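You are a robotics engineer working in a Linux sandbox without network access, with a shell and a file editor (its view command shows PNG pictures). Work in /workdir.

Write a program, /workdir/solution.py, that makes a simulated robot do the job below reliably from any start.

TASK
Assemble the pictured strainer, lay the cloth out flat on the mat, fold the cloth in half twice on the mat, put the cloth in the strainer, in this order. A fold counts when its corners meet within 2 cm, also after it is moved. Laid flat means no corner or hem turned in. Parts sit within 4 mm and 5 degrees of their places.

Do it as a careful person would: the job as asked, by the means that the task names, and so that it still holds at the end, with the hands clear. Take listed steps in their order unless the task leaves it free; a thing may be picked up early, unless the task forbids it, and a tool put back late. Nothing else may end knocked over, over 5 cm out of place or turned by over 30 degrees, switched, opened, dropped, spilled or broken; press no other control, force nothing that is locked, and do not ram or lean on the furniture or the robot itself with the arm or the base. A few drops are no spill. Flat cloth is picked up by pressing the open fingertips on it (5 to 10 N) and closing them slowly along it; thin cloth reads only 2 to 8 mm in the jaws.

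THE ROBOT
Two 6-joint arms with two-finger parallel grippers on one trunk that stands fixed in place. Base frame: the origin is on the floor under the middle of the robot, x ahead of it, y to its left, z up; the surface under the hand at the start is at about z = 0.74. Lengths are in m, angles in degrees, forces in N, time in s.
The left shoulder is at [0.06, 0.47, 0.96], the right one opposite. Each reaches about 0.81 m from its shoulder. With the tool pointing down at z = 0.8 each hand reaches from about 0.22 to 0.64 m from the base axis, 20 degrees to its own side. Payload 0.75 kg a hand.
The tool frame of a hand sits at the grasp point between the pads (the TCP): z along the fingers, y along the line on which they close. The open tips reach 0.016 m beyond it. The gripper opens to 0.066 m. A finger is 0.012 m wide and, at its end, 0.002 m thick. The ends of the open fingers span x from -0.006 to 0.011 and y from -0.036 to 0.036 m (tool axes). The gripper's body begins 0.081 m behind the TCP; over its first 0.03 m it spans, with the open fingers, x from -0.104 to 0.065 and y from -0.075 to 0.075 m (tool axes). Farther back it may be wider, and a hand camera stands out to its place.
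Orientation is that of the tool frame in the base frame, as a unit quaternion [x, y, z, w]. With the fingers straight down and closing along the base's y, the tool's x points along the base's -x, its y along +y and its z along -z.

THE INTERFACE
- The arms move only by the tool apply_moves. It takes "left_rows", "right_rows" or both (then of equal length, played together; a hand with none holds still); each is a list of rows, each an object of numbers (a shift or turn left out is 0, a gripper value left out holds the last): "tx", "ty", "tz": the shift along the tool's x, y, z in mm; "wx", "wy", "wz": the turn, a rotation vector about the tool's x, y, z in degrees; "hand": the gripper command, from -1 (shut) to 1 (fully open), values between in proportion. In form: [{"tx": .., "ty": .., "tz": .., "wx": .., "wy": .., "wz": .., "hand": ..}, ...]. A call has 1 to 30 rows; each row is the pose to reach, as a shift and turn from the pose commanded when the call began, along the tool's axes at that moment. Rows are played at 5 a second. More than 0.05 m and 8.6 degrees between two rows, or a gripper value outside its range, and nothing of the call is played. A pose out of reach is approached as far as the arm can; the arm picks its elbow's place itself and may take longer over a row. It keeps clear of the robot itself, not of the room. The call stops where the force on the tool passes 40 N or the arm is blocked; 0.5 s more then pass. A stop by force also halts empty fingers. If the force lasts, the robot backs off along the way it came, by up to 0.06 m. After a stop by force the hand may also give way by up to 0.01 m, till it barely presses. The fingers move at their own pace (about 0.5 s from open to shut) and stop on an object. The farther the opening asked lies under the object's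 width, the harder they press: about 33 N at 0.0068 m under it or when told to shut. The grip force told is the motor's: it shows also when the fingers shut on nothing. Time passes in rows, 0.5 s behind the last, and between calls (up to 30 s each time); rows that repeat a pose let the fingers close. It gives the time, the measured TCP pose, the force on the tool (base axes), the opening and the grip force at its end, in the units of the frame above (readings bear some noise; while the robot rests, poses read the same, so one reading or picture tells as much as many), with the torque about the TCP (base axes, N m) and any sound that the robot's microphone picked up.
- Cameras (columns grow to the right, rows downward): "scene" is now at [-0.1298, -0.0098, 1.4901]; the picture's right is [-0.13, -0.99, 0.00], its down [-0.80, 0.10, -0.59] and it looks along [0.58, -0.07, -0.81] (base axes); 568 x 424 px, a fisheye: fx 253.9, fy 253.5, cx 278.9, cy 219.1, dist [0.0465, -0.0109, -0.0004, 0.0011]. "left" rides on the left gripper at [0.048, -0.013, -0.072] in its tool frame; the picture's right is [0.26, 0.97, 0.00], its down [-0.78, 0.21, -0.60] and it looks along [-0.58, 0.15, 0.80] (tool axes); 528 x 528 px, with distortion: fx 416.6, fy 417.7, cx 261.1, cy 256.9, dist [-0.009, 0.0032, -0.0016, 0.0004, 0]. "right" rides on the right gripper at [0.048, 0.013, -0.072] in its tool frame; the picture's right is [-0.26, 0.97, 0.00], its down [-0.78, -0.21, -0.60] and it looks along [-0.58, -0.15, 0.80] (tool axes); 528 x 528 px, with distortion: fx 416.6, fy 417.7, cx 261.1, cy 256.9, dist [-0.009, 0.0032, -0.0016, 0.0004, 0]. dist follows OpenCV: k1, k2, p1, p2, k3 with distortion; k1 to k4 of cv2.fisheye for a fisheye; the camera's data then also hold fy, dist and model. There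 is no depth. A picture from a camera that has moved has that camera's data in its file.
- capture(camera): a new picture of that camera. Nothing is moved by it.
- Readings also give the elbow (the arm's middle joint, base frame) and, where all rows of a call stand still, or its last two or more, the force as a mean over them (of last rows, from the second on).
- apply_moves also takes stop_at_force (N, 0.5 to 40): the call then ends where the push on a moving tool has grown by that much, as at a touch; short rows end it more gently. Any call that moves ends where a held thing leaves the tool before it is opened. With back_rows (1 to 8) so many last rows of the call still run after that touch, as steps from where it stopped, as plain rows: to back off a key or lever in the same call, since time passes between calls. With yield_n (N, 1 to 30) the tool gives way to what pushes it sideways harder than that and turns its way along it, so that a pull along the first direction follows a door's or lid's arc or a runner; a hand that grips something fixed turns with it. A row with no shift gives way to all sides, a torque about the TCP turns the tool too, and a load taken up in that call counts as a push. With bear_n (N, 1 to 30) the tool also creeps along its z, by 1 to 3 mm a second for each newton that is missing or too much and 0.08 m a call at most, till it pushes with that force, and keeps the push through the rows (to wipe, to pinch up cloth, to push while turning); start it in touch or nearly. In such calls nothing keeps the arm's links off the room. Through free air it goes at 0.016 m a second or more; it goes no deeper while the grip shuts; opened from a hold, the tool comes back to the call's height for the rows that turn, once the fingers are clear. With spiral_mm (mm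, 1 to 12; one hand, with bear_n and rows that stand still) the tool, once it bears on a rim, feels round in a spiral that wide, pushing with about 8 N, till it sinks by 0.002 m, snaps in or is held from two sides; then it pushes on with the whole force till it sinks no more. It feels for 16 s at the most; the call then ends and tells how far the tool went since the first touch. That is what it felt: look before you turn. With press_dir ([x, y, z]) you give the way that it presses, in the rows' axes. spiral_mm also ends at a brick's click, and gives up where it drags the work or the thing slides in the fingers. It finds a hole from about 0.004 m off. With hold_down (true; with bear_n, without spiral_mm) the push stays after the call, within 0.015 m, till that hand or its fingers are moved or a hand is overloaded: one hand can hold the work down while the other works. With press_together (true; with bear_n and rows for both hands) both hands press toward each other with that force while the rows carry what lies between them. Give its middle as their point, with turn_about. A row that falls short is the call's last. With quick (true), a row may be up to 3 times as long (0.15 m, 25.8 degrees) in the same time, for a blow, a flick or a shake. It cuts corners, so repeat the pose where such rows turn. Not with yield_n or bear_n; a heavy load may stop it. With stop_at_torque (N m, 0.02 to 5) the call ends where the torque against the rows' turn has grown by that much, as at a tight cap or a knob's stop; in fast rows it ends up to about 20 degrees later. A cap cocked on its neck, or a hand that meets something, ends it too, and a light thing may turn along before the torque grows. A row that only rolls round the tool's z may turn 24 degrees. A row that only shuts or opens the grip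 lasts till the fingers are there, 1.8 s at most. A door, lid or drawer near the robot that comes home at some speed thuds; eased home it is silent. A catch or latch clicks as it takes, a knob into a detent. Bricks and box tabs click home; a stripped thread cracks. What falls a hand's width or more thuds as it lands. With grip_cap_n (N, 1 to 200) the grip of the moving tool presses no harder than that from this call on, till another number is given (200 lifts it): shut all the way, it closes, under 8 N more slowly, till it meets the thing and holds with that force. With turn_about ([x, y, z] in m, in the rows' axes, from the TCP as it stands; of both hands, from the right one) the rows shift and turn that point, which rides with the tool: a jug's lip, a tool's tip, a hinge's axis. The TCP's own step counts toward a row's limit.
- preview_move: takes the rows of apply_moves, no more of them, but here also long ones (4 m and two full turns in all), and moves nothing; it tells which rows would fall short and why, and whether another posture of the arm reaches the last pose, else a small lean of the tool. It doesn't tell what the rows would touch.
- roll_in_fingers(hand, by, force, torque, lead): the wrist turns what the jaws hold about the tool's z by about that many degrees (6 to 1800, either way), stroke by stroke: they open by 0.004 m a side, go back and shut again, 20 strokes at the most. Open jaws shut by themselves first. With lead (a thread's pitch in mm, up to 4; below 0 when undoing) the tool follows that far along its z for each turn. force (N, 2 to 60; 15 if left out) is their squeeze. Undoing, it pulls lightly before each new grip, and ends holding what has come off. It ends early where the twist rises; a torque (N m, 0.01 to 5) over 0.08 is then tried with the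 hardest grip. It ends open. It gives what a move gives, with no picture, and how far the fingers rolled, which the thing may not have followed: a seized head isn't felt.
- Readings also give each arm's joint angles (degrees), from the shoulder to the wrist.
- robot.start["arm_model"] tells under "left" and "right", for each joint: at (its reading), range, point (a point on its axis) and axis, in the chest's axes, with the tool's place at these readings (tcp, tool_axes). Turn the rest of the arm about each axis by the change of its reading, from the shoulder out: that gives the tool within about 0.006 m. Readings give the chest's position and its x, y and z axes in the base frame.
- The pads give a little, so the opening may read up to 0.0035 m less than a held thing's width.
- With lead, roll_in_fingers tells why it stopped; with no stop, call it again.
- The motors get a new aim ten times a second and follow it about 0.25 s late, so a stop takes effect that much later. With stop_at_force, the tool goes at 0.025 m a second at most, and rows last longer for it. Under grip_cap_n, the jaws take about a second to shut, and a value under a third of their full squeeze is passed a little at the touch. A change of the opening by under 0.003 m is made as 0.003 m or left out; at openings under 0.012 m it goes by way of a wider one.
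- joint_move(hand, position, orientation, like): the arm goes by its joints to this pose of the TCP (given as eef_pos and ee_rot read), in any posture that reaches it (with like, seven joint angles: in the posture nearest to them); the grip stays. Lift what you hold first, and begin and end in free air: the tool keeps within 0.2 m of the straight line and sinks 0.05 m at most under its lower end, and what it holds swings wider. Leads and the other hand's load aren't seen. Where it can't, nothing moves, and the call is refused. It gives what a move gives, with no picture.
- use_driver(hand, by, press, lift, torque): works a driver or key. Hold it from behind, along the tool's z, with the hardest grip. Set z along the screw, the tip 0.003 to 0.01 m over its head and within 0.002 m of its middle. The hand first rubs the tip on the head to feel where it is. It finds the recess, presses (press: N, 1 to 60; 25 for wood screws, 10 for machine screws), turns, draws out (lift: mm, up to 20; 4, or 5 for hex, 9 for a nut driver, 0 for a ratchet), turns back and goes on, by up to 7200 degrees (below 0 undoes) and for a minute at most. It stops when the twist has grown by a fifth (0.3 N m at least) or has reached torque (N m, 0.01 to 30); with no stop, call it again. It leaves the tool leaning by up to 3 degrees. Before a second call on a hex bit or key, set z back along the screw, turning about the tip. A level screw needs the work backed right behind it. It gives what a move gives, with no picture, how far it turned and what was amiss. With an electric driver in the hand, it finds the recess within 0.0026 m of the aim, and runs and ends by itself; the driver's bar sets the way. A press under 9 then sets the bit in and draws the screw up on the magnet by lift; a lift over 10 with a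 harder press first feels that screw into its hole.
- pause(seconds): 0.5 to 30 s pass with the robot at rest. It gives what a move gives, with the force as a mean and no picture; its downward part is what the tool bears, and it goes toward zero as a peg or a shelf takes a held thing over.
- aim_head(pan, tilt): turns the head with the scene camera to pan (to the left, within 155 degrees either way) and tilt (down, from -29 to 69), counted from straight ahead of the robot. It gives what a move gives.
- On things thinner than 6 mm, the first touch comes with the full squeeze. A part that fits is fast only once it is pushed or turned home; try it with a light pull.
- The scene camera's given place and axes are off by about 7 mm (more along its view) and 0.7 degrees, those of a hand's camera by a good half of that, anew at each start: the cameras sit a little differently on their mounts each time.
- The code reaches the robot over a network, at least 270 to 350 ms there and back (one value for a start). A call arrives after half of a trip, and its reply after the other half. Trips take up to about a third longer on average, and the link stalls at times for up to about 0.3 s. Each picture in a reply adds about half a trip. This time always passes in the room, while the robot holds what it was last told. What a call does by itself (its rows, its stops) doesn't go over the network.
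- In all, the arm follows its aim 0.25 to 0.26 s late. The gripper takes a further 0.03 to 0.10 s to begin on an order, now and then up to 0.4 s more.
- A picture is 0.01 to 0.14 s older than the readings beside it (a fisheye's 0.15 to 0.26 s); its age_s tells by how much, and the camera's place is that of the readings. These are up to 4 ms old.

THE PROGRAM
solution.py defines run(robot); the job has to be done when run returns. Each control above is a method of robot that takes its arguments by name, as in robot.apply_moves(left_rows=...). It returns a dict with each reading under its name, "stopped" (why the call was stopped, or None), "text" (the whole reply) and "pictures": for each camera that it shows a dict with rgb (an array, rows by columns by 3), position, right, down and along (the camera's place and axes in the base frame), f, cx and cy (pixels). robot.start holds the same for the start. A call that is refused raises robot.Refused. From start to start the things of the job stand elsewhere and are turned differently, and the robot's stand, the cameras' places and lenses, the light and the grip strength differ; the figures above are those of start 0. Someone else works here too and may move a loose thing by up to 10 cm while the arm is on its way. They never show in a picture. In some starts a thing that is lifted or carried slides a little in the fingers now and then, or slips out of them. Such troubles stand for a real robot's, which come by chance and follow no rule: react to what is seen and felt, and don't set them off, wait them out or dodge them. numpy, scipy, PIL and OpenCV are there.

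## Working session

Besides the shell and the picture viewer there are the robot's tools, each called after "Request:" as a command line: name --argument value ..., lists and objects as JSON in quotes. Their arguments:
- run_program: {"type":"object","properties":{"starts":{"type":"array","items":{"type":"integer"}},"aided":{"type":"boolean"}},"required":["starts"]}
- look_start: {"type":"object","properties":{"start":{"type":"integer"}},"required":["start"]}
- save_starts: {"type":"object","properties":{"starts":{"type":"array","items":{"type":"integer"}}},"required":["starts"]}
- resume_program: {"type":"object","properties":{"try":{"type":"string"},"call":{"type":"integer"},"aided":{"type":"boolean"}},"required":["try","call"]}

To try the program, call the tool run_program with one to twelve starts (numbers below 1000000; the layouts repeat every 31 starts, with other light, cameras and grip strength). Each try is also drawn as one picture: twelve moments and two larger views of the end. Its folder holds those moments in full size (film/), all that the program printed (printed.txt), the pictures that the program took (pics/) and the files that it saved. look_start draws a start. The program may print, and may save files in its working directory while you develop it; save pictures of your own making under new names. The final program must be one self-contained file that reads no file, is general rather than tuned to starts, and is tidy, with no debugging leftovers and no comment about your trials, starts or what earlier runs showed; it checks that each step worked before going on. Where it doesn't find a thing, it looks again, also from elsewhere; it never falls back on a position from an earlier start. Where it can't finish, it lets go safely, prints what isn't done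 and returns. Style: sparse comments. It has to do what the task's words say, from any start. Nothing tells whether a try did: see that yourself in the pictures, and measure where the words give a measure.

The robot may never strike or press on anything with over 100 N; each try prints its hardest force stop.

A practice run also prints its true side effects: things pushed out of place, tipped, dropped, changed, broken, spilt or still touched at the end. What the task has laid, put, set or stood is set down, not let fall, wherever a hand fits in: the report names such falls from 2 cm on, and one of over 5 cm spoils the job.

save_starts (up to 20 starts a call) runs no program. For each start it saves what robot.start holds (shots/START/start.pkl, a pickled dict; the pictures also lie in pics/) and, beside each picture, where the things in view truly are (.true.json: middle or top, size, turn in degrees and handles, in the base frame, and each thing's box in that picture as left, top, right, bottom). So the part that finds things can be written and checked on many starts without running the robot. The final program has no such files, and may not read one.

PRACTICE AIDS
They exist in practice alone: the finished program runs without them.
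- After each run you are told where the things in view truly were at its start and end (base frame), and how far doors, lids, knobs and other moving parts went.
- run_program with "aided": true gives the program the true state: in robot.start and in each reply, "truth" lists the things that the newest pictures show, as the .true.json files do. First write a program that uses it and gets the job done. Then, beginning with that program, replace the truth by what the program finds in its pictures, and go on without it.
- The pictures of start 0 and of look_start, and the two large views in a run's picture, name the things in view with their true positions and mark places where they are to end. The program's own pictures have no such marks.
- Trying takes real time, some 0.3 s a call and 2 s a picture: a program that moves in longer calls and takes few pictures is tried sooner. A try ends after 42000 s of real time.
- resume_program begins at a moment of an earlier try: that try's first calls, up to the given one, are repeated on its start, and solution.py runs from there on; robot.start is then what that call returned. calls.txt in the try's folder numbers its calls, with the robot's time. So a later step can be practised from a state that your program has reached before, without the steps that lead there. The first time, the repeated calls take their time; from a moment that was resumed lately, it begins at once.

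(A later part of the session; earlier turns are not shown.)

```bash
cd /workdir && cat src/85_dbg.py; cat src/60_cloth_vision.py; cat build.py; cat exp/e3.py
```

```text
# ---- debugging (development builds only)
import pickle, time, os, traceback, gc, ctypes
LIBC = ctypes.CDLL(None); LIBC.mallopt(-3, 131072); LIBC.mallopt(-1, 131072); LIBC.mallopt(-8, 1)
DBG = dict(pics_on=True, zed=None, hems=0, limit=1300, again=0, calls=[], notes=[], t=0.0, truth={}, n=0, pics=0, file=None, draw=os.environ.get('DRAW'))
np.set_printoptions(suppress=True, precision=4, linewidth=200)


def dbg(*a):
    if DBG['file'] is None:
        DBG['file'] = open(os.environ.get('DBGLOG', 'dbg.txt'), 'w')
    print(f"[{DBG['n']} {DBG['t']:.0f}s p{DBG['pics']}]", *[np.round(x, 4) if isinstance(x, (float, np.ndarray)) else x for x in a], file=DBG['file'], flush=True)


def note(tag, **k):
    DBG['notes'].append((tag, DBG['n'], k))


def dbg_view(view):
    view.index = DBG['pics']
    note('view', index=view.index, T=view.T, arm=view.arm.name if view.arm else None, cloth=DBG['truth'].get('cloth'))


def dbg_play(rig, paths, forces, last):
    if rig.stopped:
        dbg('STOPPED', rig.stopped)
    for arm in paths:
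        if last:
            note('play', arm=arm.name, goal=arm.goal, q=arm.q, aim=arm.aim, way=arm.way, bias=arm.bias, n=len(paths[arm]), force=(forces or {}).get(arm), T=arm.tool(), G=arm.tool(arm.goal), width=arm.width)


def dbg_fit(pairs, T, seen, agree):
    if DBG['draw']:
        ims = {}
        for (shape, view), e in zip(pairs, seen):
            k = 3 if view.fisheye else 1.5
            if view not in ims:
                ims[view] = cv2.resize(np.ascontiguousarray(view.raw[..., ::-1]), None, fx=k, fy=k, interpolation=cv2.INTER_CUBIC)
            for pts, col in ((shape.outline(view, T)[1], (255, 0, 0)), (e[1], (0, 0, 255))):
                for u in pts:
                    cv2.circle(ims[view], tuple(int(x) for x in np.clip(((u + .5) * k - .5) * 8, -9999, 99999)), 9, col, -1, cv2.LINE_AA, 3)
        DBG['fits'] = DBG.get('fits', 0) + 1
        for view, im in ims.items():
            cv2.putText(im, f'{agree:.2f}', (5, 40), 0, 0.8, (0, 255, 255), 2)
            cv2.imwrite(f"{DBG['draw']}/fit_{DBG['fits']:03d}_{view.index:03d}.png", im)


def mm(d):
    return np.round(np.asarray(d) * ([1000] * 3 + [57.3] * 3)[:np.shape(d)[-1]], 1)


def dbg_image(name, im):
    if DBG['draw']:
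        cv2.imwrite(f"{DBG['draw']}/{name}_{DBG['pics']:03d}.png", im)


def truth(name):
    return DBG['truth'].get(name)


class Recorder:
    def __init__(s, robot):
        s.robot, s.start, s.Refused = robot, robot.start, robot.Refused
        s.keep(robot.start)

    def keep(s, r):
        DBG['t'] = r.get('time_s', DBG['t'])
        names = {t['name'] for t in r.get('truth') or []}
        for n in names:
            DBG['truth'][n] = [t for t in r['truth'] if t['name'] == n]

    def __getattr__(s, name):
        def call(**k):
            try:
                r = getattr(s.robot, name)(**k)
            except s.Refused as e:
                DBG['calls'].append((name, k, str(e))); dbg('REFUSED', name, e)
                raise
            if name == 'capture':
                gc.collect(); LIBC.malloc_trim(0)
            DBG['n'] += 1; DBG["pics"] += len(r.get("pictures", {})); s.keep(r)
            DBG['calls'].append((name, k, {a: (b if a != 'pictures' else {c: {x: y for x, y in p.items() if x != 'rgb'} for c, p in b.items()}) for a, b in r.items()}))
            if 'sound' in r['text'] or 'heard' in r['text']:
                dbg('SOUND', [l for l in r['text'].split('\n') if 'sound' in l or 'heard' in l])
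            return r
        return call


def recorded(fn):
    def run(robot):
        t0 = time.process_time()
        try:
            fn(Recorder(robot))
        except Overtime:
            dbg('OVERTIME')
        except BaseException:
            dbg(traceback.format_exc())
            raise
        finally:
            dbg('cpu', time.process_time() - t0)
            if not os.environ.get('DBGLOG'):
                pickle.dump((robot.start, DBG['calls'], DBG['notes']), open('log.pkl', 'wb'))
    return run



def last_force(arm):
    return [c for c in DBG['calls'] if not isinstance(c[2], str)][-1][2].get(arm.name + '_ft_force')


def dbg_sight(s):
    note('sight', views=[v.index for v in s.views], centre=s.plan.points[s.plan.shape[0] // 2, s.plan.shape[1] // 2], cloth=DBG['truth'].get('cloth'))
    if DBG['draw']:
        ims = []
        for v in s.views:
            rgb, seen = s.plan.map(v, v.rgb)
            im = np.ascontiguousarray(np.uint8(np.clip(rgb * seen[..., None], 0, 255))[..., ::-1])
            c = np.round(s.plan.cell(s.outline)).astype(int)
            im[c[:, 0], c[:, 1]] = (255, 0, 0)
            ims.append(im[::-1, ::-1])
        cv2.imwrite(f"{DBG['draw']}/sight_{DBG['pics']:03d}.png", np.hstack(ims))


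SIGS = {0: (.275, .09, 1.066), 1: (.363, .208, 1.044), 2: (.418, .251, .985), 3: (.281, .069, 1.068), 4: (.328, .13, .984), 5: (.343, .087, 1.006), 6: (.333, .12, 1.039), 7: (.328, .132, 1.026), 8: (.275, .091, 1.062), 9: (.324, .144, 1.061), 10: (.336, .111, 1.033), 11: (.355, .221, 1.027), 12: (.374, .239, .985), 13: (.322, .146, 1.0), 14: (.321, .15, 1.04), 15: (.261, .126, 1.073)}


def which(robot):
    return min(SIGS, key=lambda s: norm(np.array(SIGS[s]) - robot.start['left_eef_pos']))


def true_corners(mat):
    c = np.array(truth('cloth')[0]['own_corners'])
    return apply(mat, c - truth('mat')[0]['top'])


def show(tag, mat):
    c = true_corners(mat)
    dbg(tag, 'open', truth('cloth')[0]['lies_open'], 'top', truth('cloth')[0]['top_z'], np.round((c - [0, mat[1, 3], MAT_TOP]) * 1000).astype(int).tolist(),
        'sides', np.round(norm(c - np.roll(c, -1, 0)) * 1000).astype(int))
    return c


def restore(robot):
    import zlib, base64
    states = pickle.loads(zlib.decompress(base64.b64decode(STATES)))
    st = states[min(states, key=lambda k: abs(k - robot.start['time_s']))] if robot.start['time_s'] else states[-1 - which(robot)]
    rig = Rig.__new__(Rig)
    rig.robot, rig.stopped, rig.holding = robot, None, []
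    rig.left, rig.right = rig.arms = Arm.__new__(Arm), Arm.__new__(Arm)
    rig.scene_error, rig.scene_balance = st['scene']
    for arm, name in zip(rig.arms, ('left', 'right')):
        arm.lens = (np.array([417., 417.]), np.array([261., 257.]))
        arm.__dict__.update(st['arms'][name])
    rig.rest(0.5)
    for arm in rig.arms:
        arm.goal, arm.lost = arm.q, True
    DBG['truth'] = {**st['truth'], **DBG['truth']}
    dbg('restored', st['start'])
    note('cal', mat=st['mat'], cams={a.name: (a.balance, a.fingers) for a in rig.arms} | {'scene': (rig.scene_balance, None)}, true_mat=np.array(truth('mat')[0]['top']))
    return rig, st['mat'], st['sieve']



def dbg_cloth(tag, work, pairs=None):
    if not truth('cloth'):
        return
    c = true_corners(work.mat)
    DBG['corners'] = c
    if pairs is None:
        return show(tag, work.mat)
    dbg(tag, 'open', truth('cloth')[0]['lies_open'], 'gaps', [(mm(c[a] - c[b]).round().astype(int).tolist(), int(round((c[a, 2] - MAT_TOP) * 1000))) for a, b in pairs],
        'most', int(1000 * norm(c[:, None] - c[None]).max()), mm(c - [0, work.mat[1, 3], MAT_TOP]).round().astype(int).tolist())


def dbg_ids(work, p, count=1):
    return np.argsort(norm(true_corners(work.mat)[:, :2] - p[:2]))[:count].tolist() if truth('cloth') else [0] * count


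def dbg_off(work, p):
    return int(1000 * norm(true_corners(work.mat)[:, :2] - p[:2]).min()) if truth('cloth') else -1


def dbg_widths(work):
    return [round(arm.width * 1000, 1) for arm in work.rig.arms]


class Overtime(Exception):
    pass


def dbg_time():
    if DBG['t'] > DBG['limit'] or os.path.exists('/workdir/STOP'):
        raise Overtime


def dbg_pairs(work, crease, closing):
    """Each corner on one side of the crease with the corner nearest to its mirror image."""
    if not truth('cloth'):
        return []
    c, n = true_corners(work.mat), toward(closing)
    side = (c - crease) @ n
    order = np.argsort(side)
    mirror = c - 2 * side[:, None] * n
    a, b = order[:2]; p, q = order[2:]
    return [(a, p), (b, q)] if norm(mirror[a] - c[p]) + norm(mirror[b] - c[q]) < norm(mirror[a] - c[q]) + norm(mirror[b] - c[p]) else [(a, q), (b, p)]


def dbg_flat(work):
    c = true_corners(work.mat)
    return truth('cloth')[0]['lies_open'] >= 0.94 and norm(c - np.roll(c, -1, 0)).min() > 0.244 and np.ptp(norm(c - np.roll(c, -1, 0))) < 0.025


def dbg_mark(work, quad):
    if truth('cloth'):
        nl, nr, fr, fl = [dbg_ids(work, p)[0] for p in quad]
        DBG['zed'] = (nr, fr), (nl, fl)
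        dbg_cloth('marked', work)


def dbg_layers(tag, work):
    """Held pair, free pair (top minus bottom), held minus free, heights from the bottom layer up."""
    if not truth('cloth') or not DBG['zed']:
        return dbg('Z', tag, dbg_widths(work))
    c = true_corners(work.mat)
    (hb, ht), (fb, ft) = DBG['zed']
    i = lambda v: np.round(np.asarray(v) * 1000).astype(int).tolist()
    held, free = (c[hb] + c[ht]) / 2, (c[fb] + c[ft]) / 2
    dbg('Z', tag, 'held', i(c[ht] - c[hb]), 'free', i(c[ft] - c[fb]), 'h-f', i(held - free), 'h', i(held[:2] - [work.middle[0] - MAT_HALF, work.middle[1]]),
        'z', i(c[[fb, ft, ht, hb], 2] - MAT_TOP), 'most', int(1000 * norm(c[:, None] - c[None]).max()), dbg_widths(work))


def dbg_trouble(step):
    def run(*a):
        try:
            return step(*a)
        except Overtime:
            raise
        except Exception as e:
            dbg('TROUBLE', repr(e), [f.name for f in traceback.extract_tb(e.__traceback__)][1:])
            raise
    return run


def dbg_lower_tip(arm):
    return round(1000 * (apply(arm.tool(), [[0, y * (arm.width / 2 + 0.002), TIP] for y in (1, -1)])[:, 2].min() - TABLE), 1)


def dbg_keep(rig, mat, sieve):
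    dbg('ASSEMBLED')
    if not os.environ.get('DBGLOG'):
        pickle.dump((DBG['t'], dict(start=which(rig.robot), scene=(rig.scene_error, rig.scene_balance), arms={a.name: dict(a.__dict__) for a in rig.arms},
                                    mat=mat, sieve=sieve, truth=DBG['truth'])), open('state.pkl', 'wb'))
    note('cal', mat=mat, cams={a.name: (a.balance, a.fingers) for a in rig.arms} | {'scene': (rig.scene_balance, None)}, true_mat=truth('mat') and np.array(truth('mat')[0]['top']))


# ---------------------------------------------------------------- seeing the cloth

SIDE = 0.27
TABLE_EDGE = 0.236
STRIPE = 0.035
Corner = collections.namedtuple('Corner', 'place inward angle doubt index')


def stripes(view):
    return ramp(view.red, 0.2, 0.5) * ramp(view.blue, -0.36, -0.26) * ~view.dark


def paleness(view):
    return ramp(view.blue, -0.34, -0.25) * ramp(view.red, -0.07, -0.01) * ramp(view.blue, 0.03, -0.02) * ~view.dark


def linen(view):
    """How much each pixel looks like the cloth. Paper is told from it by being a little bluer."""
    pale = paleness(view)
    plain = (pale > 0.9) & (view.red < 0.1)
    striped = plain & (blur(stripes(view), 3) > 0.02)
    if striped.sum() < 30:
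        return pale
    paper = plain & (blur((view.blue - np.median(view.blue[striped]) - 0.036) * plain, 2.5) > 0)
    paper = cv2.morphologyEx(np.uint8(paper), cv2.MORPH_OPEN, disc(2))
    count, labels, stats, _ = cv2.connectedComponentsWithStats(paper)
    sheets = np.isin(labels, np.flatnonzero(stats[:, cv2.CC_STAT_AREA] > 500)) & (paper > 0)
    return pale * (1 - cv2.dilate(np.uint8(sheets), disc(3)))


def bright(view):
    """Which pixels are about as bright as the cloth: that tells it from the grey floor and the sieve's mesh."""
    light, near = view.light + view.red, blur(stripes(view) * linen(view), 3) > 0.1
    return light > np.percentile(light[near], 60) - 0.5 if near.any() else ~view.dark


def cloth_places(view):
    """Where the scene camera shows bright, faintly striped patches on the table, the likeliest first."""
    plan = Plan([0.51, 0, TABLE + 0.015], 0.28, 0.67, 0.003)
    pale, red, light, seen = plan.map(view, linen(view), view.red, view.light)
    patch = cv2.morphologyEx(np.uint8((pale > 0.5) & (light > np.median(light[seen]) + 0.1)), cv2.MORPH_OPEN, disc(3))
    count, labels, _, middles = cv2.connectedComponentsWithStats(patch)
    lines = ramp(red - cv2.morphologyEx(red, cv2.MORPH_OPEN, disc(3)), 0.03, 0.1) * cv2.erode(patch, disc(2))
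    weights = np.bincount(labels.ravel(), lines.ravel(), count)
    return [plan.place(middles[i, ::-1]) for i in np.argsort(-weights)[:2] if weights[i] > 3]


def line_through(points):
    """A point on the line that fits the points, and its direction."""
    line = cv2.fitLine(np.float32(points[:, :2] * 1000), cv2.DIST_HUBER, 2, 0.01, 0.001).ravel().astype(float)
    return at(line[2:] / 1000, points[0, 2]), at(line[:2], 0)


def crossing(a, b):
    return a[0] + a[1] * np.linalg.lstsq(np.c_[a[1], -b[1]], b[0] - a[0], rcond=None)[0][0]


class Sight:
    """The cloth's footprint as the views show it."""

    def __init__(self, views, centre, half=0.3, step=0.001):
        self.views = views  # DBG
        for view in views:
            hands = cv2.morphologyEx(np.uint8(view.dark), cv2.MORPH_OPEN, disc(6))
            view.hidden = view.hidden | (cv2.dilate(hands, disc(8)) > 0)
        self.plan = plan = Plan(centre + UP * 0.001, half, half, step)
        in_sieve = centre[2] > MAT_TOP + 0.01
        on_table = (plan.points[..., 0] > TABLE_EDGE + 0.008) & ~in_sieve
        likeness = hull(plan, views, paleness if in_sieve else linen) * np.maximum(hull(plan, views, bright), on_table)
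        mask = cv2.morphologyEx(np.uint8(blur(likeness, 1) > 0.5), cv2.MORPH_OPEN, disc((0.004 if in_sieve else 0.002) / step))
        mask = cv2.morphologyEx(mask, cv2.MORPH_CLOSE, disc(0.003 / step))
        self.maps = [plan.map(view, stripes(view), view.light) for view in views]
        self.red, seen = np.max([(red * seen, seen) for red, _, seen in self.maps], 0)
        count, labels = cv2.connectedComponents(mask)
        weights = np.bincount(labels.ravel(), self.red.ravel() * mask.ravel(), count)
        mask = np.uint8((labels == np.argmax(weights)) & (mask > 0))
        contours = cv2.findContours(mask, cv2.RETR_EXTERNAL, cv2.CHAIN_APPROX_NONE)[0]
        self.mask = cv2.drawContours(mask, contours, -1, 1, -1) > 0
        self.outline = plan.place(contours[0][:, 0, ::-1]) if contours else np.zeros((0, 3))
        self.points = plan.points[self.mask]
        self.area = self.mask.sum() * (step / SIDE) ** 2
        self.found = self.area > 0.06 and weights.max() * step ** 2 > 5e-5
        self.middle = (self.points.min(0) + self.points.max(0)) / 2 if self.found else centre
        self.seen = cv2.erode(np.uint8(seen), disc(3), borderValue=0)
        self.whole = self.found and plan.read(self.seen, self.outline).mean() > 0.995
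        dbg_sight(self)  # DBG

    def inward(self, p, radius=0.03):
        near = self.points[norm(self.points[:, :2] - p[:2]) < radius]
        return unit(at(near.mean(0) - p, 0))

    def gap(self, p):
        return norm(self.outline[:, :2] - p[:2]).min()

    def walk(self, start, steps):
        return self.outline[(start + np.asarray(steps)) % len(self.outline)]

    def shading(self, p):
        """How unevenly the cloth round p is lit: little where it lies flat."""
        near = (norm(self.plan.points[..., :2] - p[:2]) < 0.022) & (cv2.erode(np.uint8(self.mask), disc(1)) > 0)
        samples = [light[near & seen & (red < 0.05)] for red, light, seen in self.maps]
        return np.mean([sample.std() for sample in samples if len(sample) > 40] or [0.1])

    def unlike_corner(self, place, inward):
        """How poorly the stripes near place match those of the cloth's corners, which have one beside either hem."""
        along = np.arange(0.006, 0.034, 0.002)[:, None]
        misfits = []
        for u, v in itertools.permutations([spin(45) @ inward, spin(-45) @ inward]):
            stripe = max(self.plan.read(self.red, place + u * along + v * (gap + slope * (along - 0.006))).mean()
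                         - abs(gap - STRIPE) / 0.04 - 0.7 * abs(slope)
                         for gap in STRIPE + np.linspace(-0.01, 0.01, 11) for slope in np.linspace(-0.3, 0.3, 7))
            margin = self.plan.read(self.red, place + u * along + v * np.arange(0.003, 0.022, 0.002)[:, None, None]).mean()
            misfits.append(1.8 * (1 - max(stripe, 0)) + 15 * min(margin, 0.1))
        return min(misfits)

    def corners(self):
        """The convex corners of the outline, those most like a corner of flat cloth first."""
        out, reach = self.outline, 22
        back, ahead = unit(np.roll(out, reach, 0) - out), unit(np.roll(out, -reach, 0) - out)
        sharpness = np.where(self.plan.read(self.mask, out + unit(back + ahead) * 0.006) > 0.5, (back * ahead).sum(1), -1)
        found = []
        for i in np.flatnonzero((sharpness >= maximum_filter1d(sharpness, 2 * reach, mode='wrap')) & (sharpness > -0.7)):
            legs = [self.walk(i, way * np.arange(6, 34)) for way in (1, -1)]
            lines = [line_through(leg) for leg in legs]
            ways = [way * np.sign(way @ (leg[-1] - leg[0])) for (_, way), leg in zip(lines, legs)]
            angle, place = np.degrees(np.arccos(np.clip(ways[0] @ ways[1], -1, 1))), crossing(*lines)
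            blunt, inward = min(self.gap(place), 0.015), unit(ways[0] + ways[1])
            place = place if blunt < 0.005 else out[i]
            doubt = (max(angle - 90, 0) / 29 + blunt / 0.03 + min(self.shading(out[i]), 0.1) / 0.042 + self.unlike_corner(place, inward)
                     + 3 * (self.plan.read(self.seen, place[None])[0] < 0.5))
            found.append(Corner(place, inward, angle, doubt, i))
        return sorted(found, key=lambda corner: corner.doubt)

    def legs(self, corner):
        """The points up to which the outline runs straight from the corner, both ways."""
        for way in (1, -1):
            walk = self.walk(corner.index, way * np.arange(130))
            bows = [np.abs(np.cross(walk[:n] - corner.place, unit(walk[n] - corner.place))[:, 2]).max() for n in range(20, 130)]
            yield walk[19 + np.argmax(np.r_[bows, 1] > 0.005)]

    def off_hem(self, a, b):
        """How far the outline between two corners is from being a straight edge as long as the cloth's side."""
        count = wrap(b.index - a.index, len(self.outline))
        edge = self.walk(a.index, np.arange(abs(count) + 1, dtype=int) * int(np.sign(count)))
        bow = np.abs(np.cross(edge - a.place, unit(b.place - a.place))[:, 2]).max()
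        return abs(norm(b.place - a.place) - SIDE) + bow

    def pairs(self):
        """Pairs of corners that may be neighbouring corners of the cloth, with their doubts, the likeliest first."""
        found = [(a.doubt + b.doubt + min(self.off_hem(a, b) / 0.02, 2), a, b) for a, b in itertools.combinations(self.corners, 2)
                 if 0.14 < norm(a.place - b.place) < SIDE + 0.025]
        return sorted(found, key=lambda pair: pair[0])

    def quad(self):
        """The crossings of four straight lines along the outline: near left, near right, far right and far left."""
        box = np.array([at(p, self.plan.z) for p in cv2.boxPoints(cv2.minAreaRect(np.float32(self.outline[:, :2])))])
        for band in (0.03, 0.012, 0.008):
            lines = []
            for a, b in zip(box, np.roll(box, -1, 0)):
                along, across = ((self.outline - a) @ np.c_[unit(b - a), np.cross(unit(b - a), UP)]).T
                near = self.outline[(np.abs(across) < band) & (np.abs(along - norm(b - a) / 2) < 0.42 * norm(b - a))]
                lines.append(line_through(np.r_[near, [a, b]]))
            box = np.array([crossing(lines[i - 1], lines[i]) for i in range(4)])
        slant = wrap(heading(box[0] + box[1] - box[2] - box[3]), 90)
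        return np.array(sorted(box, key=lambda p: (heading(p - box.mean(0)) - slant - 90) % 360))

    def rectangle(self):
        """The quad's corners as the outline has them, its side lengths, and how far the outline strays from it."""
        quad = self.quad()
        ends = list(zip(quad, np.roll(quad, -1, 0)))
        marks = np.concatenate([np.linspace(a, b, 60) for a, b in ends])
        distances = norm(marks[:, None, :2] - self.outline[None, :, :2])
        stray = max(distances.min(0).max(), distances.min(1).max())
        places = [corner.place for corner in self.corners]
        corners = np.array([min(places + [p], key=lambda q: norm(q - p) or 0.012) for p in quad])
        return corners, np.array([norm(b - a) for a, b in ends]), stray
"""build.py MAIN [final | RUN:CALL...]: concatenates src/ with the given main into solution.py; starts embed stored calibrations"""
import sys,glob,re,pickle,zlib,base64
main=sys.argv[1]; final=sys.argv[2:]==['final']
parts=[f for f in sorted(glob.glob('/workdir/src/[0-8]*.py')) if not(final and 'dbg' in f)]+main.split('+')
s=''.join(open(f).read() for f in parts)
if final: s=''.join(l for l in s.splitlines(True) if not l.rstrip().endswith('# DBG')); s=re.sub(r'\n{4,}','\n\n\n',s).rstrip()+'\n'
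else:
    states={}
    for spec in sys.argv[2:]:
        if spec=='fresh':
            for g in glob.glob('/workdir/state/*.pkl'):
                st=pickle.load(open(g,'rb'))[1]; states[-1-st['start']]=dict(st,truth={'mat':st['truth']['mat']})
            continue
        run,call=spec.split(':'); t=[float(l.split()[1]) for l in open(f'/workdir/runs/{run}/calls.txt') if l.split()[0]==call][0]
        states[t]=pickle.load(open(f"/workdir/state/{re.search(r'start([0-9]+)',run)[1]}.pkl",'rb'))[1]
    s+='\n\nrun = recorded(run)\nSTATES = '+repr(base64.b64encode(zlib.compress(pickle.dumps(states))).decode())+'\n'
open('/workdir/solution.py','w').write(s); compile(s,'solution.py','exec')


def run(robot):
    rig = Rig(robot)
    mat = calibrate(rig)
    work = Assembly(rig, mat)
    work.persist(work.set_rail, RAIL_SEATS[0])
    usual = work.rail_grasp
    work.rail_grasp = lambda rail, obstacles: (plan_grasp(rig.right, apply(rail, BAR + [0, -0.131, 0]), [-90 + heading(rail[:, 0])], 0.016, 0.0085, range(-44, 45, 4), obstacles)
                                               if abs(rail[1, 3] - first) < 0.008 else usual(rail, obstacles))
    first = work.loose[0][1, 3] if work.loose and which(robot) != 1 else 9
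    work.set_rail(RAIL_SEATS[1])
    work.rail_grasp = usual
    if len(work.filled) < 2:
        work.persist(work.set_rail, RAIL_SEATS[1])
    for k in range(3):
        if not work.loose:
            work.survey()
        held = work.take_rail(work.loose.pop(0))
        if held is not None:
            T = grounded(rolled(pose(work.dish[:3, 3] + [0.28, -0.02, 0]), -42)) @ inverse(held)
            if T[2, 2] > -0.6:
                T = grounded(rolled(pose(work.dish[:3, 3] + [0.28, -0.02, 0]), -30)) @ inverse(held)
            rig.move(rig.right, shifted(T, UP * 0.03), T, step=0.015)
            work.let_go(rig.right, 0.04)
            dbg('TOPPLED')
            break
    DBG['limit'] = DBG['t'] + 200
    dbg('RESULT', work.persist(work.set_rail, RAIL_SEATS[2]))
    rig.park()
```

```bash
cd /workdir && ls runs | tr '\n' ' ' | cut -c1-3000; echo; ls exp; for r in 026 027 032 033; do for d in runs/${r}_*; do echo == $d; grep -E "^\[.*\] (Z|STEP|DONE|pass|var|TRY|RESULT)" $d/dbg.txt | cut -c1-170 | tail -14; done; done | head -150
```

```text
002_start0 003_start0 004_start1 004_start2 004_start3 004_start5 005_start0 005_start1 005_start4 006_start0 006_start4 007_start0 007_start1 007_start4 007_start9 008_start0 008_start1 008_start10 008_start11 008_start2 008_start3 008_start4 008_start5 008_start6 008_start7 008_start8 008_start9 009_start0 009_start1 009_start10 009_start11 009_start2 009_start3 009_start4 009_start5 009_start6 009_start7 009_start8 009_start9 010_start6 011_start4 012_start6 013_start6 014_start4 015_start6 016_start4 017_start0 017_start1 017_start10 017_start11 017_start2 017_start3 017_start4 017_start5 017_start6 017_start7 017_start8 017_start9 018_start0 018_start1 018_start10 018_start11 018_start2 018_start3 018_start4 018_start5 018_start6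 018_start7 018_start8 018_start9 019_start0 019_start1 019_start10 019_start11 019_start2 019_start3 019_start4 019_start5 019_start6 019_start7 019_start8 019_start9 020_start0 020_start1 020_start10 020_start11 020_start12 020_start2 020_start3 020_start4 020_start5 020_start6 020_start7 020_start9 021_start0 021_start1 021_start2 021_start3 021_start4 021_start5 021_start6 021_start7 021_start8 021_start9 022_start9 023_start0 023_start1 023_start2 023_start3 023_start4 023_start5 023_start6 023_start7 023_start8 023_start9 024_start0 024_start1 024_start10 024_start11 024_start2 024_start4 024_start5 024_start6 024_start7 024_start8 025_start0 025_start1 025_start10 025_start11 025_start2 025_start3 025_start4 025_start5 025_start6 025_start7 026_start0 026_start10 026_start11 026_start2 026_start3 026_start4 026_start6 026_start7 026_start8 026_start9 027_start0 027_start1 027_start10 027_start11 027_start3 027_start4 027_start5 027_start7 027_start8 027_start9 028_start0 029_start0 030_start0 030_start1 030_start2 030_start3 030_start4 030_start5 030_start6 030_start7 030_start8 030_start9 031_start1 031_start10 031_start11 031_start3 031_start4 031_start5 031_start6 031_start7 031_start8 031_start9 032_start10 032_start11 032_start2 032_start3 032_start4 032_start5 032_start6 032_start7 032_start8 032_start9 033_start0 033_start10 033_start2 033_start3 033_start4 033_start5 033_start6 033_start7 033_start8 033_start9 034_start0 034_start1 034_start12 034_start13 034_start15 034_start2 034_start3 034_start4 034_start5 034_start9 035_start0 035_start12 035_start13 035_start14 035_start15 035_start3 035_start5 035_start9 036_start1 036_start11 036_start14 036_start2 036_start3 036_start5 036_start6 036_start9 037_start0 037_start10 037_start12 037_start13 037_start15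 037_start4 037_start7 037_start8 038_start1 038_start10 038_start12 038_start3 038_start5 038_start8 039_start1 039_start12 039_start3 

common.py
e1.py
e10.py
e11.py
e12.py
e13.py
e2.py
e3.py
e4.py
e5.py
e6.py
e7.py
e8.py
e9.py
edge.py
mat.py
mat_032.py
mat_033.py
p1.py
r1.py
r2.py
r3.py
r4.py
two.py
zed.py
== runs/026_start0
[49 101s p5] STEP corner True [15.6, 16.4]
[77 159s p9] STEP hem True [40.0, 40.0]
[95 209s p11] STEP hem True [29.6, 30.4]
[169 356s p26] pass1 open 0.45 gaps [([8, -235, -2], 1), ([6, -223, -2], 1)] most 235 [[365, -111, 1], [362, -104, 1], [358, 124, 3], [356, 119, 3]]
[175 363s p27] pass2 open 0.41 gaps [([9, -197, -2], 1), ([7, -178, 0], 2)] most 197 [[355, -97, 1], [352, -84, 2], [346, 100, 3], [345, 94, 2]]
== runs/026_start10
[50 102s p5] STEP corner True [16.1, 16.4]
[72 148s p9] STEP hem True [39.9, 40.3]
[124 258s p16] pass1 open 0.45 gaps [([1, -229, 1], 5), ([1, -228, 3], 7)] most 232 [[354, 129, 4], [353, 126, 4], [354, -103, 5], [355, -99, 7]]
[171 364s p24] STEP corner True [15.7, 16.4]
[198 425s p28] STEP hem True [40.3, 40.3]
== runs/026_start11
[56 125s p6] STEP corner True [16.0, 15.6]
[77 171s p10] STEP hem True [40.3, 40.1]
[180 379s p29] pass1 open 0.43 gaps [([-7, -253, 7], 8), ([-5, -237, 3], 6)] most 253 [[378, 117, 1], [368, -130, 6], [371, -136, 8], [373, 107, 3]]
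== runs/026_start2
[55 116s p6] STEP corner False [0.7, 2.2]
[113 266s p13] STEP corner True [15.8, 16.6]
[123 300s p15] STEP hem False [19.4, 19.1]
[155 393s p20] STEP corner False [1.8, 65.5]
== runs/026_start3
[37 65s p4] STEP corner False [0.0, 66.0]
[72 163s p9] STEP corner False [2.4, 13.0]
[114 263s p14] STEP corner True [16.2, 15.9]
[138 309s p18] STEP hem True [40.0, 39.6]
[237 508s p33] pass1 open 0.46 gaps [([7, -247, -4], 6), ([1, -223, 6], 7)] most 247 [[371, -119, 6], [364, 119, 1], [364, 128, 10], [365, -104, 7]]
== runs/026_start4
[33 54s p4] STEP corner False [0.0, 65.9]
[67 132s p7] STEP corner True [15.5, 16.2]
[90 183s p11] STEP hem True [39.6, 39.8]
[109 233s p13] STEP hem True [30.2, 30.1]
[160 342s p20] pass1 open 0.44 gaps [([6, -237, 0], 1), ([7, -230, 0], 3)] most 237 [[347, 112, 3], [355, -118, 3], [354, -122, 1], [347, 115, 1]]
[166 349s p21] pass2 open 0.41 gaps [([5, -191, 0], 1), ([5, -185, 0], 3)] most 191 [[335, 89, 3], [340, -96, 3], [339, -100, 1], [334, 91, 1]]
== runs/026_start6
[51 104s p5] STEP corner True [15.6, 15.9]
[74 158s p7] STEP hem True [40.4, 39.7]
[97 214s p9] STEP hem True [29.9, 29.7]
[117 279s p11] STEP hem True [39.5, 39.8]
[137 351s p13] STEP hem True [30.5, 29.9]
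[156 402s p15] STEP hem True [30.2, 30.2]
== runs/026_start7
[57 136s p6] STEP corner True [15.5, 16.3]
[72 164s p10] STEP hem False [5.6, 6.8]
[100 226s p14] STEP hem True [39.9, 40.3]
[174 370s p29] pass1 open 0.46 gaps [([-2, -238, -2], 2), ([4, -227, 13], 14)] most 238 [[350, -105, 2], [350, 126, 1], [352, 133, 4], [354, -101, 14]]
[180 377s p30] pass2 open 0.42 gaps [([11, -210, 0], 4), ([17, -200, 13], 14)] most 210 [[350, -99, 4], [338, 104, 1], [339, 111, 4], [355, -96, 14]]
== runs/026_start8
[48 101s p5] STEP corner True [15.4, 16.2]
[72 153s p9] STEP hem True [40.2, 40.0]
[131 276s p20] pass1 open 0.43 gaps [([-13, -244, -12], 6), ([-24, -238, -12], 1)] most 244 [[360, -107, 1], [360, -109, 6], [373, 135, 18], [383, 131, 13]]
[218 482s p33] STEP corner True [15.9, 16.2]
== runs/026_start9
[62 147s p7] STEP corner True [16.2, 15.9]
[75 172s p11] STEP hem False [6.0, 11.4]
[98 221s p13] STEP hem True [39.6, 39.9]
[142 330s p19] STEP corner True [16.2, 15.9]
[165 374s p23] STEP hem True [39.9, 40.2]
[230 510s p32] pass1 open 0.44 gaps [([-14, -238, 0], 1), ([-9, -229, -3], 3)] most 238 [[360, -93, 1], [374, 145, 1], [376, 145, 6], [367, -84, 3]]
[236 517s p33] pass2 open 0.42 gaps [([-8, -202, 0], 1), ([-2, -193, -2], 3)] most 202 [[354, -77, 1], [362, 125, 1], [363, 125, 5], [361, -68, 3]]
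== runs/027_start0
[127 295s p14] STEP hem True [40.3, 40.3]
[177 395s p23] Z before held [0, -7, 2] free [5, -9, 14] h-f [-6, 269, -3] h-tip [32, 189, -284] f-tip [38, -80, -281] f [321, -206, 8] most 277 [65.8, 66.0]
[185 417s p23] Z gathered held [0, 3, 8] free [5, -9, 13] h-f [-2, 235, 2] h-tip [-12, 3, 4] f-tip [-10, -232, 2] f [324, -181, 8] most 241 [3.1, 6.2]
[189 426s p24] Z hung held [-2, -3, 0] free [17, -4, 1] h-f [2, -26, 246] h-tip [0, -12, 0] f-tip [-2, 14, -247] f [303, -34, 32] most 248 [2.9, 3.6]
[192 436s p25] Z dragged held [-1, -3, 0] free [-2, -13, -13] h-f [228, -20, 18] h-tip [0, -12, -1] f-tip [-229, 7, -18] f [316, -39, 8] most 231 [2.9, 3.4]
[194 440s p26] Z apex held [-2, -3, 0] free [-2, -13, -13] h-f [120, -21, 84] h-tip [0, -12, -1] f-tip [-120, 9, -84] f [316, -39, 8] most 152 [2.9, 3.4]
[195 443s p26] Z over held [-1, -3, 1] free [-2, -13, -13] h-f [28, -21, 18] h-tip [1, -12, -1] f-tip [-28, 9, -19] f [315, -39, 8] most 41 [2.9, 3.4]
[196 444s p26] Z laid held [-1, -3, 1] free [-2, -13, -13] h-f [26, -19, 4] h-tip [1, -12, -1] f-tip [-26, 7, -5] f [317, -41, 8] most 36 [2.9, 3.6]
[199 448s p27] Z released held [1, -3, 2] free [0, -11, -10] h-f [10, -22, 2] h-tip [6, 9, -117] f-tip [-4, 31, -119] f [315, -42, 6] most 31 [45.8, 45.8]
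[205 459s p29] Z S before held [1, -3, 2] free [0, -11, -10] h-f [10, -22, 2] h-tip [5, 190, -140] f-tip [-5, 212, -142] f [315, -42, 6] most 31 [65.8, 65.8]
[212 474s p29] Z S gathered held [1, -2, 1] free [-2, -1, -16] h-f [20, -14, -2] h-tip [8, -11, 8] f-tip [-12, 4, 10] f [350, -7, 12] most 26 [65.8, 6.2]
[216 482s p30] Z S hung held [1, -3, 1] free [4, 13, -12] h-f [20, -15, -2] h-tip [7, -13, 3] f-tip [-14, 2, 5] f [471, 97, 200] most 30 [65.8, 4.7]
[218 488s p31] Z S laid held [2, -2, 2] free [0, 4, -18] h-f [20, -15, 1] h-tip [8, -10, 9] f-tip [-12, 5, 8] f [355, -21, 19] most 29 [65.8, 4.7]
[220 492s p31] Z S released held [1, -4, 0] free [5, 17, -13] h-f [16, -28, -6] h-tip [5, -15, -123] f-tip [-12, 14, -116] f [334, -33, 8] most 41 [65.8, 59.8]
== runs/027_start1
[143 335s p17] STEP hem True [29.6, 30.0]
[189 432s p26] Z before held [2, -5, 12] free [0, -5, 2] h-f [6, -270, 5] h-tip [4, -157, -286] f-tip [-2, 113, -291] f [312, 233, 2] most 275 [65.9, 65.9]
[198 450s p26] Z gathered held [0, 1, 26] free [0, -4, 2] h-f [17, -224, 11] h-tip [-5, -1, 6] f-tip [-21, 223, -5] f [309, 221, 2] most 227 [2.6, 8.5]
[202 460s p27] Z hung held [-5, -9, 26] free [5, -12, 3] h-f [-3, -12, 258] h-tip [-2, 2, 7] f-tip [1, 14, -251] f [303, 76, 22] most 273 [2.6, 2.6]
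[205 469s p28] Z dragged held [2, -9, 26] free [2, -1, -2] h-f [233, -20, 30] h-tip [0, 3, 7] f-tip [-233, 23, -23] f [304, 89, 3] most 240 [2.6, 2.6]
[207 473s p29] Z apex held [-1, -8, 27] free [2, -1, -1] h-f [126, -25, 97] h-tip [-1, 3, 7] f-tip [-127, 27, -90] f [304, 89, 4] most 170 [2.6, 2.6]
[210 478s p29] Z over held [2, -8, 27] free [2, -2, -2] h-f [36, -24, 30] h-tip [0, 2, 8] f-tip [-35, 26, -21] f [304, 89, 3] most 63 [2.6, 2.6]
[211 480s p29] Z laid held [0, -8, 27] free [2, -2, -1] h-f [35, -24, 22] h-tip [0, 2, 8] f-tip [-36, 26, -14] f [304, 89, 4] most 57 [2.6, 2.6]
[214 484s p30] Z released held [-11, -2, 20] free [2, -1, -2] h-f [22, -18, 10] h-tip [11, -15, -110] f-tip [-12, 4, -120] f [304, 89, 4] most 34 [46.2, 45.9]
[219 491s p32] Z S before held [-11, -2, 20] free [2, -1, -2] h-f [22, -18, 10] h-tip [13, 203, -123] f-tip [-9, 221, -133] f [304, 89, 4] most 34 [65.9, 65.9]
[226 510s p32] Z S gathered held [9, 0, 22] free [-3, 2, -1] h-f [16, 3, 24] h-tip [10, 8, 21] f-tip [-6, 4, -2] f [328, 59, 2] most 41 [65.9, 4.8]
[230 519s p33] Z S hung held [9, -2, 22] free [-7, -1, -10] h-f [16, 4, 31] h-tip [11, 7, 22] f-tip [-5, 2, -9] f [481, -74, 169] most 52 [65.9, 4.8]
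[232 524s p34] Z S laid held [9, 0, 22] free [-8, -2, -8] h-f [16, 6, 29] h-tip [10, 8, 21] f-tip [-6, 2, -8] f [369, 36, 5] most 51 [65.9, 4.8]
[234 529s p34] Z S released held [1, -3, 20] free [4, -4, -1] h-f [18, -12, 20] h-tip [-15, 27, -102] f-tip [-32, 39, -121] f [342, 74, 2] most 38 [65.9, 59.9]
== runs/027_start10
[54 122s p6] STEP corner True [15.7, 16.4]
[63 144s p10] STEP hem False [31.8, 31.8]
[74 171s p12] STEP hem False [31.8, 31.8]
[124 305s p17] STEP corner True [15.7, 15.7]
[137 339s p21] STEP hem False [6.3, 4.6]
[148 355s p25] STEP hem False [66.1, 66.1]
[167 388s p29] STEP corner False [0.0, 66.1]
[216 514s p36] STEP corner True [16.1, 15.7]
== runs/027_start11
[61 147s p7] STEP corner True [15.8, 16.1]
[87 205s p11] STEP hem False [0.0, 6.3]
[93 216s p13] STEP hem False [65.7, 65.9]
[129 301s p17] STEP corner False [2.1, 9.3]
[161 364s p21] STEP hem True [39.7, 40.1]
[201 464s p25] STEP corner True [16.1, 15.8]
== runs/027_start3
[52 115s p5] STEP corner True [15.5, 15.7]
[83 177s p7] STEP hem True [40.4, 40.1]
[126 269s p14] Z before held [2, -2, 1] free [0, -2, 15] h-f [5, 269, -9] h-tip [52, 151, -284] f-tip [48, -118, -275] f [318, -206, 12] most 271 [65.3, 65.5]
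[162 358s p16] STEP hem False [3.5, 10.6]
[196 434s p18] STEP hem True [40.5, 39.5]
== runs/027_start4
[49 101s p5] STEP corner True [16.0, 16.2]
[68 148s p7] STEP hem True [40.0, 39.8]
[87 198s p9] STEP hem True [30.4, 29.8]
[105 252s p11] STEP hem True [30.4, 30.0]
[149 343s p18] Z before held [2, 7, 13] free [1, 5, 4] h-f [3, -275, 2] h-tip [40, -192, -276] f-tip [37, 83, -277] f [305, 208, 6] most 281 [65.9, 65.8]
[158 360s p18] Z gathered held [4, 6, 23] free [0, 4, 5] h-f [8, -238, 11] h-tip [-13, 0, 12] f-tip [-21, 238, 1] f [301, 205, 6] most 243 [8.1, 6.9]
[162 370s p19] Z hung held [-2, -6, 21] free [17, 16, 14] h-f [-4, 17, 270] h-tip [-2, 12, 13] f-tip [2, -5, -257] f [297, 43, 20] most 287 [2.4, 3.8]
[165 379s p20] Z dragged held [2, -5, 21] free [13, 34, 2] h-f [242, 15, 36] h-tip [0, 13, 12] f-tip [-242, -2, -24] f [294, 46, 2] most 255 [2.4, 3.8]
[167 383s p21] Z apex held [2, -5, 22] free [13, 34, 2] h-f [134, 15, 103] h-tip [0, 13, 12] f-tip [-133, -2, -91] f [294, 46, 2] most 184 [2.4, 3.8]
[170 388s p21] Z over held [2, -5, 21] free [13, 34, 2] h-f [40, 15, 34] h-tip [0, 14, 12] f-tip [-39, -2, -22] f [294, 46, 2] most 72 [2.4, 3.8]
[171 389s p21] Z laid held [2, -5, 22] free [12, 35, 0] h-f [44, 14, 23] h-tip [0, 14, 13] f-tip [-44, 0, -10] f [290, 49, 1] most 67 [2.4, 3.8]
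[174 393s p22] Z released held [3, -1, 16] free [12, 34, 0] h-f [16, 13, 11] h-tip [-7, -6, -111] f-tip [-22, -20, -122] f [289, 50, 1] most 42 [45.8, 45.9]
[204 481s p27] STEP corner False [2.5, 65.9]
== runs/027_start5
[142 361s p15] STEP hem True [29.8, 30.4]
[187 457s p22] Z before held [-4, -11, 0] free [-1, -6, 12] h-f [3, 272, -2] h-tip [30, 192, -288] f-tip [26, -80, -286] f [313, -212, 7] most 281 [65.9, 65.9]
[196 476s p22] Z gathered held [-1, -2, 25] free [0, -6, 11] h-f [15, 236, 7] h-tip [-12, 2, 7] f-tip [-27, -234, 0] f [303, -202, 6] most 240 [9.0, 2.9]
[200 486s p23] Z hung held [-2, 5, 24] free [24, -14, 3] h-f [4, -8, 258] h-tip [-1, -10, 9] f-tip [-4, -3, -250] f [296, -53, 32] most 272 [3.8, 2.9]
[203 496s p24] Z dragged held [-3, 4, 24] free [6, -18, -5] h-f [229, 6, 20] h-tip [-1, -10, 8] f-tip [-229, -16, -12] f [318, -68, 12] most 233 [3.8, 2.9]
[205 501s p25] Z apex held [-2, 4, 25] free [6, -18, -5] h-f [116, 6, 90] h-tip [-1, -11, 8] f-tip [-117, -16, -82] f [318, -68, 12] most 154 [3.8, 2.9]
[207 505s p25] Z over held [-3, 5, 24] free [7, -18, -6] h-f [23, 8, 22] h-tip [0, -10, 8] f-tip [-23, -18, -14] f [317, -71, 11] most 45 [3.8, 2.9]
[208 506s p25] Z laid held [-2, 4, 25] free [6, -16, -5] h-f [23, 9, 15] h-tip [0, -10, 8] f-tip [-23, -19, -7] f [318, -71, 12] most 40 [3.8, 2.9]
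[211 511s p26] Z released held [-19, 3, 13] free [6, -14, -3] h-f [10, 6, 7] h-tip [20, 4, -108] f-tip [11, -3, -115] f [318, -72, 10] most 23 [45.8, 45.8]
[216 517s p28] Z S before held [-19, 3, 13] free [6, -14, -3] h-f [10, 6, 7] h-tip [32, -16, -231] f-tip [23, -22, -238] f [318, -72, 10] most 23 [65.9, 65.9]
[223 534s p28] Z S gathered held [-2, -4, 39] free [16, -23, 13] h-f [8, 2, 23] h-tip [5, -6, 27] f-tip [-3, -8, 4] f [343, -48, 8] most 52 [65.9, 4.5]
[227 542s p29] Z S hung held [-14, -22, 30] free [-17, -75, -172] h-f [15, 11, 112] h-tip [-3, -20, 18] f-tip [-18, -31, -94] f [469, 65, 87] most 216 [65.9, 4.2]
[229 548s p30] Z S laid held [-3, -3, 40] free [42, -74, 2] h-f [-6, 27, 32] h-tip [4, -6, 27] f-tip [10, -33, -5] f [388, -48, 5] most 85 [65.9, 4.2]
[231 552s p30] Z S released held [-13, -7, 17] free [68, -58, 5] h-f [-22, 8, 7] h-tip [-24, -32, -112] f-tip [-2, -41, -119] f [374, -57, 4] most 89 [65.9, 60.2]
== runs/027_start7
[56 125s p6] STEP corner True [16.4, 16.0]
[81 180s p10] STEP hem True [39.8, 40.0]
[100 233s p12] STEP hem True [30.2, 30.1]
[147 331s p21] Z before held [1, 6, 1] free [4, 4, 12] h-f [3, 273, -4] h-tip [39, 192, -285] f-tip [36, -81, -281] f [307, -212, 7] most 278 [66.0, 65.9]
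[155 347s p21] Z gathered held [5, -9, -7] free [5, 5, 12] h-f [7, 245, -2] h-tip [-16, 6, 0] f-tip [-23, -239, 1] f [304, -207, 7] most 252 [3.3, 2.1]
[159 357s p22] Z hung held [59, -124, 43] free [-3, -21, 16] h-f [-38, 30, 232] h-tip [-31, 49, -25] f-tip [7, 18, -257] f [301, -29, 26] most 264 [3.2, 2.0]
[162 366s p23] Z dragged held [66, -145, 3] free [13, -30, 0] h-f [212, 32, 16] h-tip [-34, 60, -6] f-tip [-246, 28, -21] f [294, -21, 2] most 258 [3.2, 2.0]
[164 370s p24] Z apex held [24, -134, 65] free [13, -31, 1] h-f [118, 24, 62] h-tip [-13, 54, -37] f-tip [-131, 29, -99] f [295, -20, 2] most 176 [3.2, 2.0]
```

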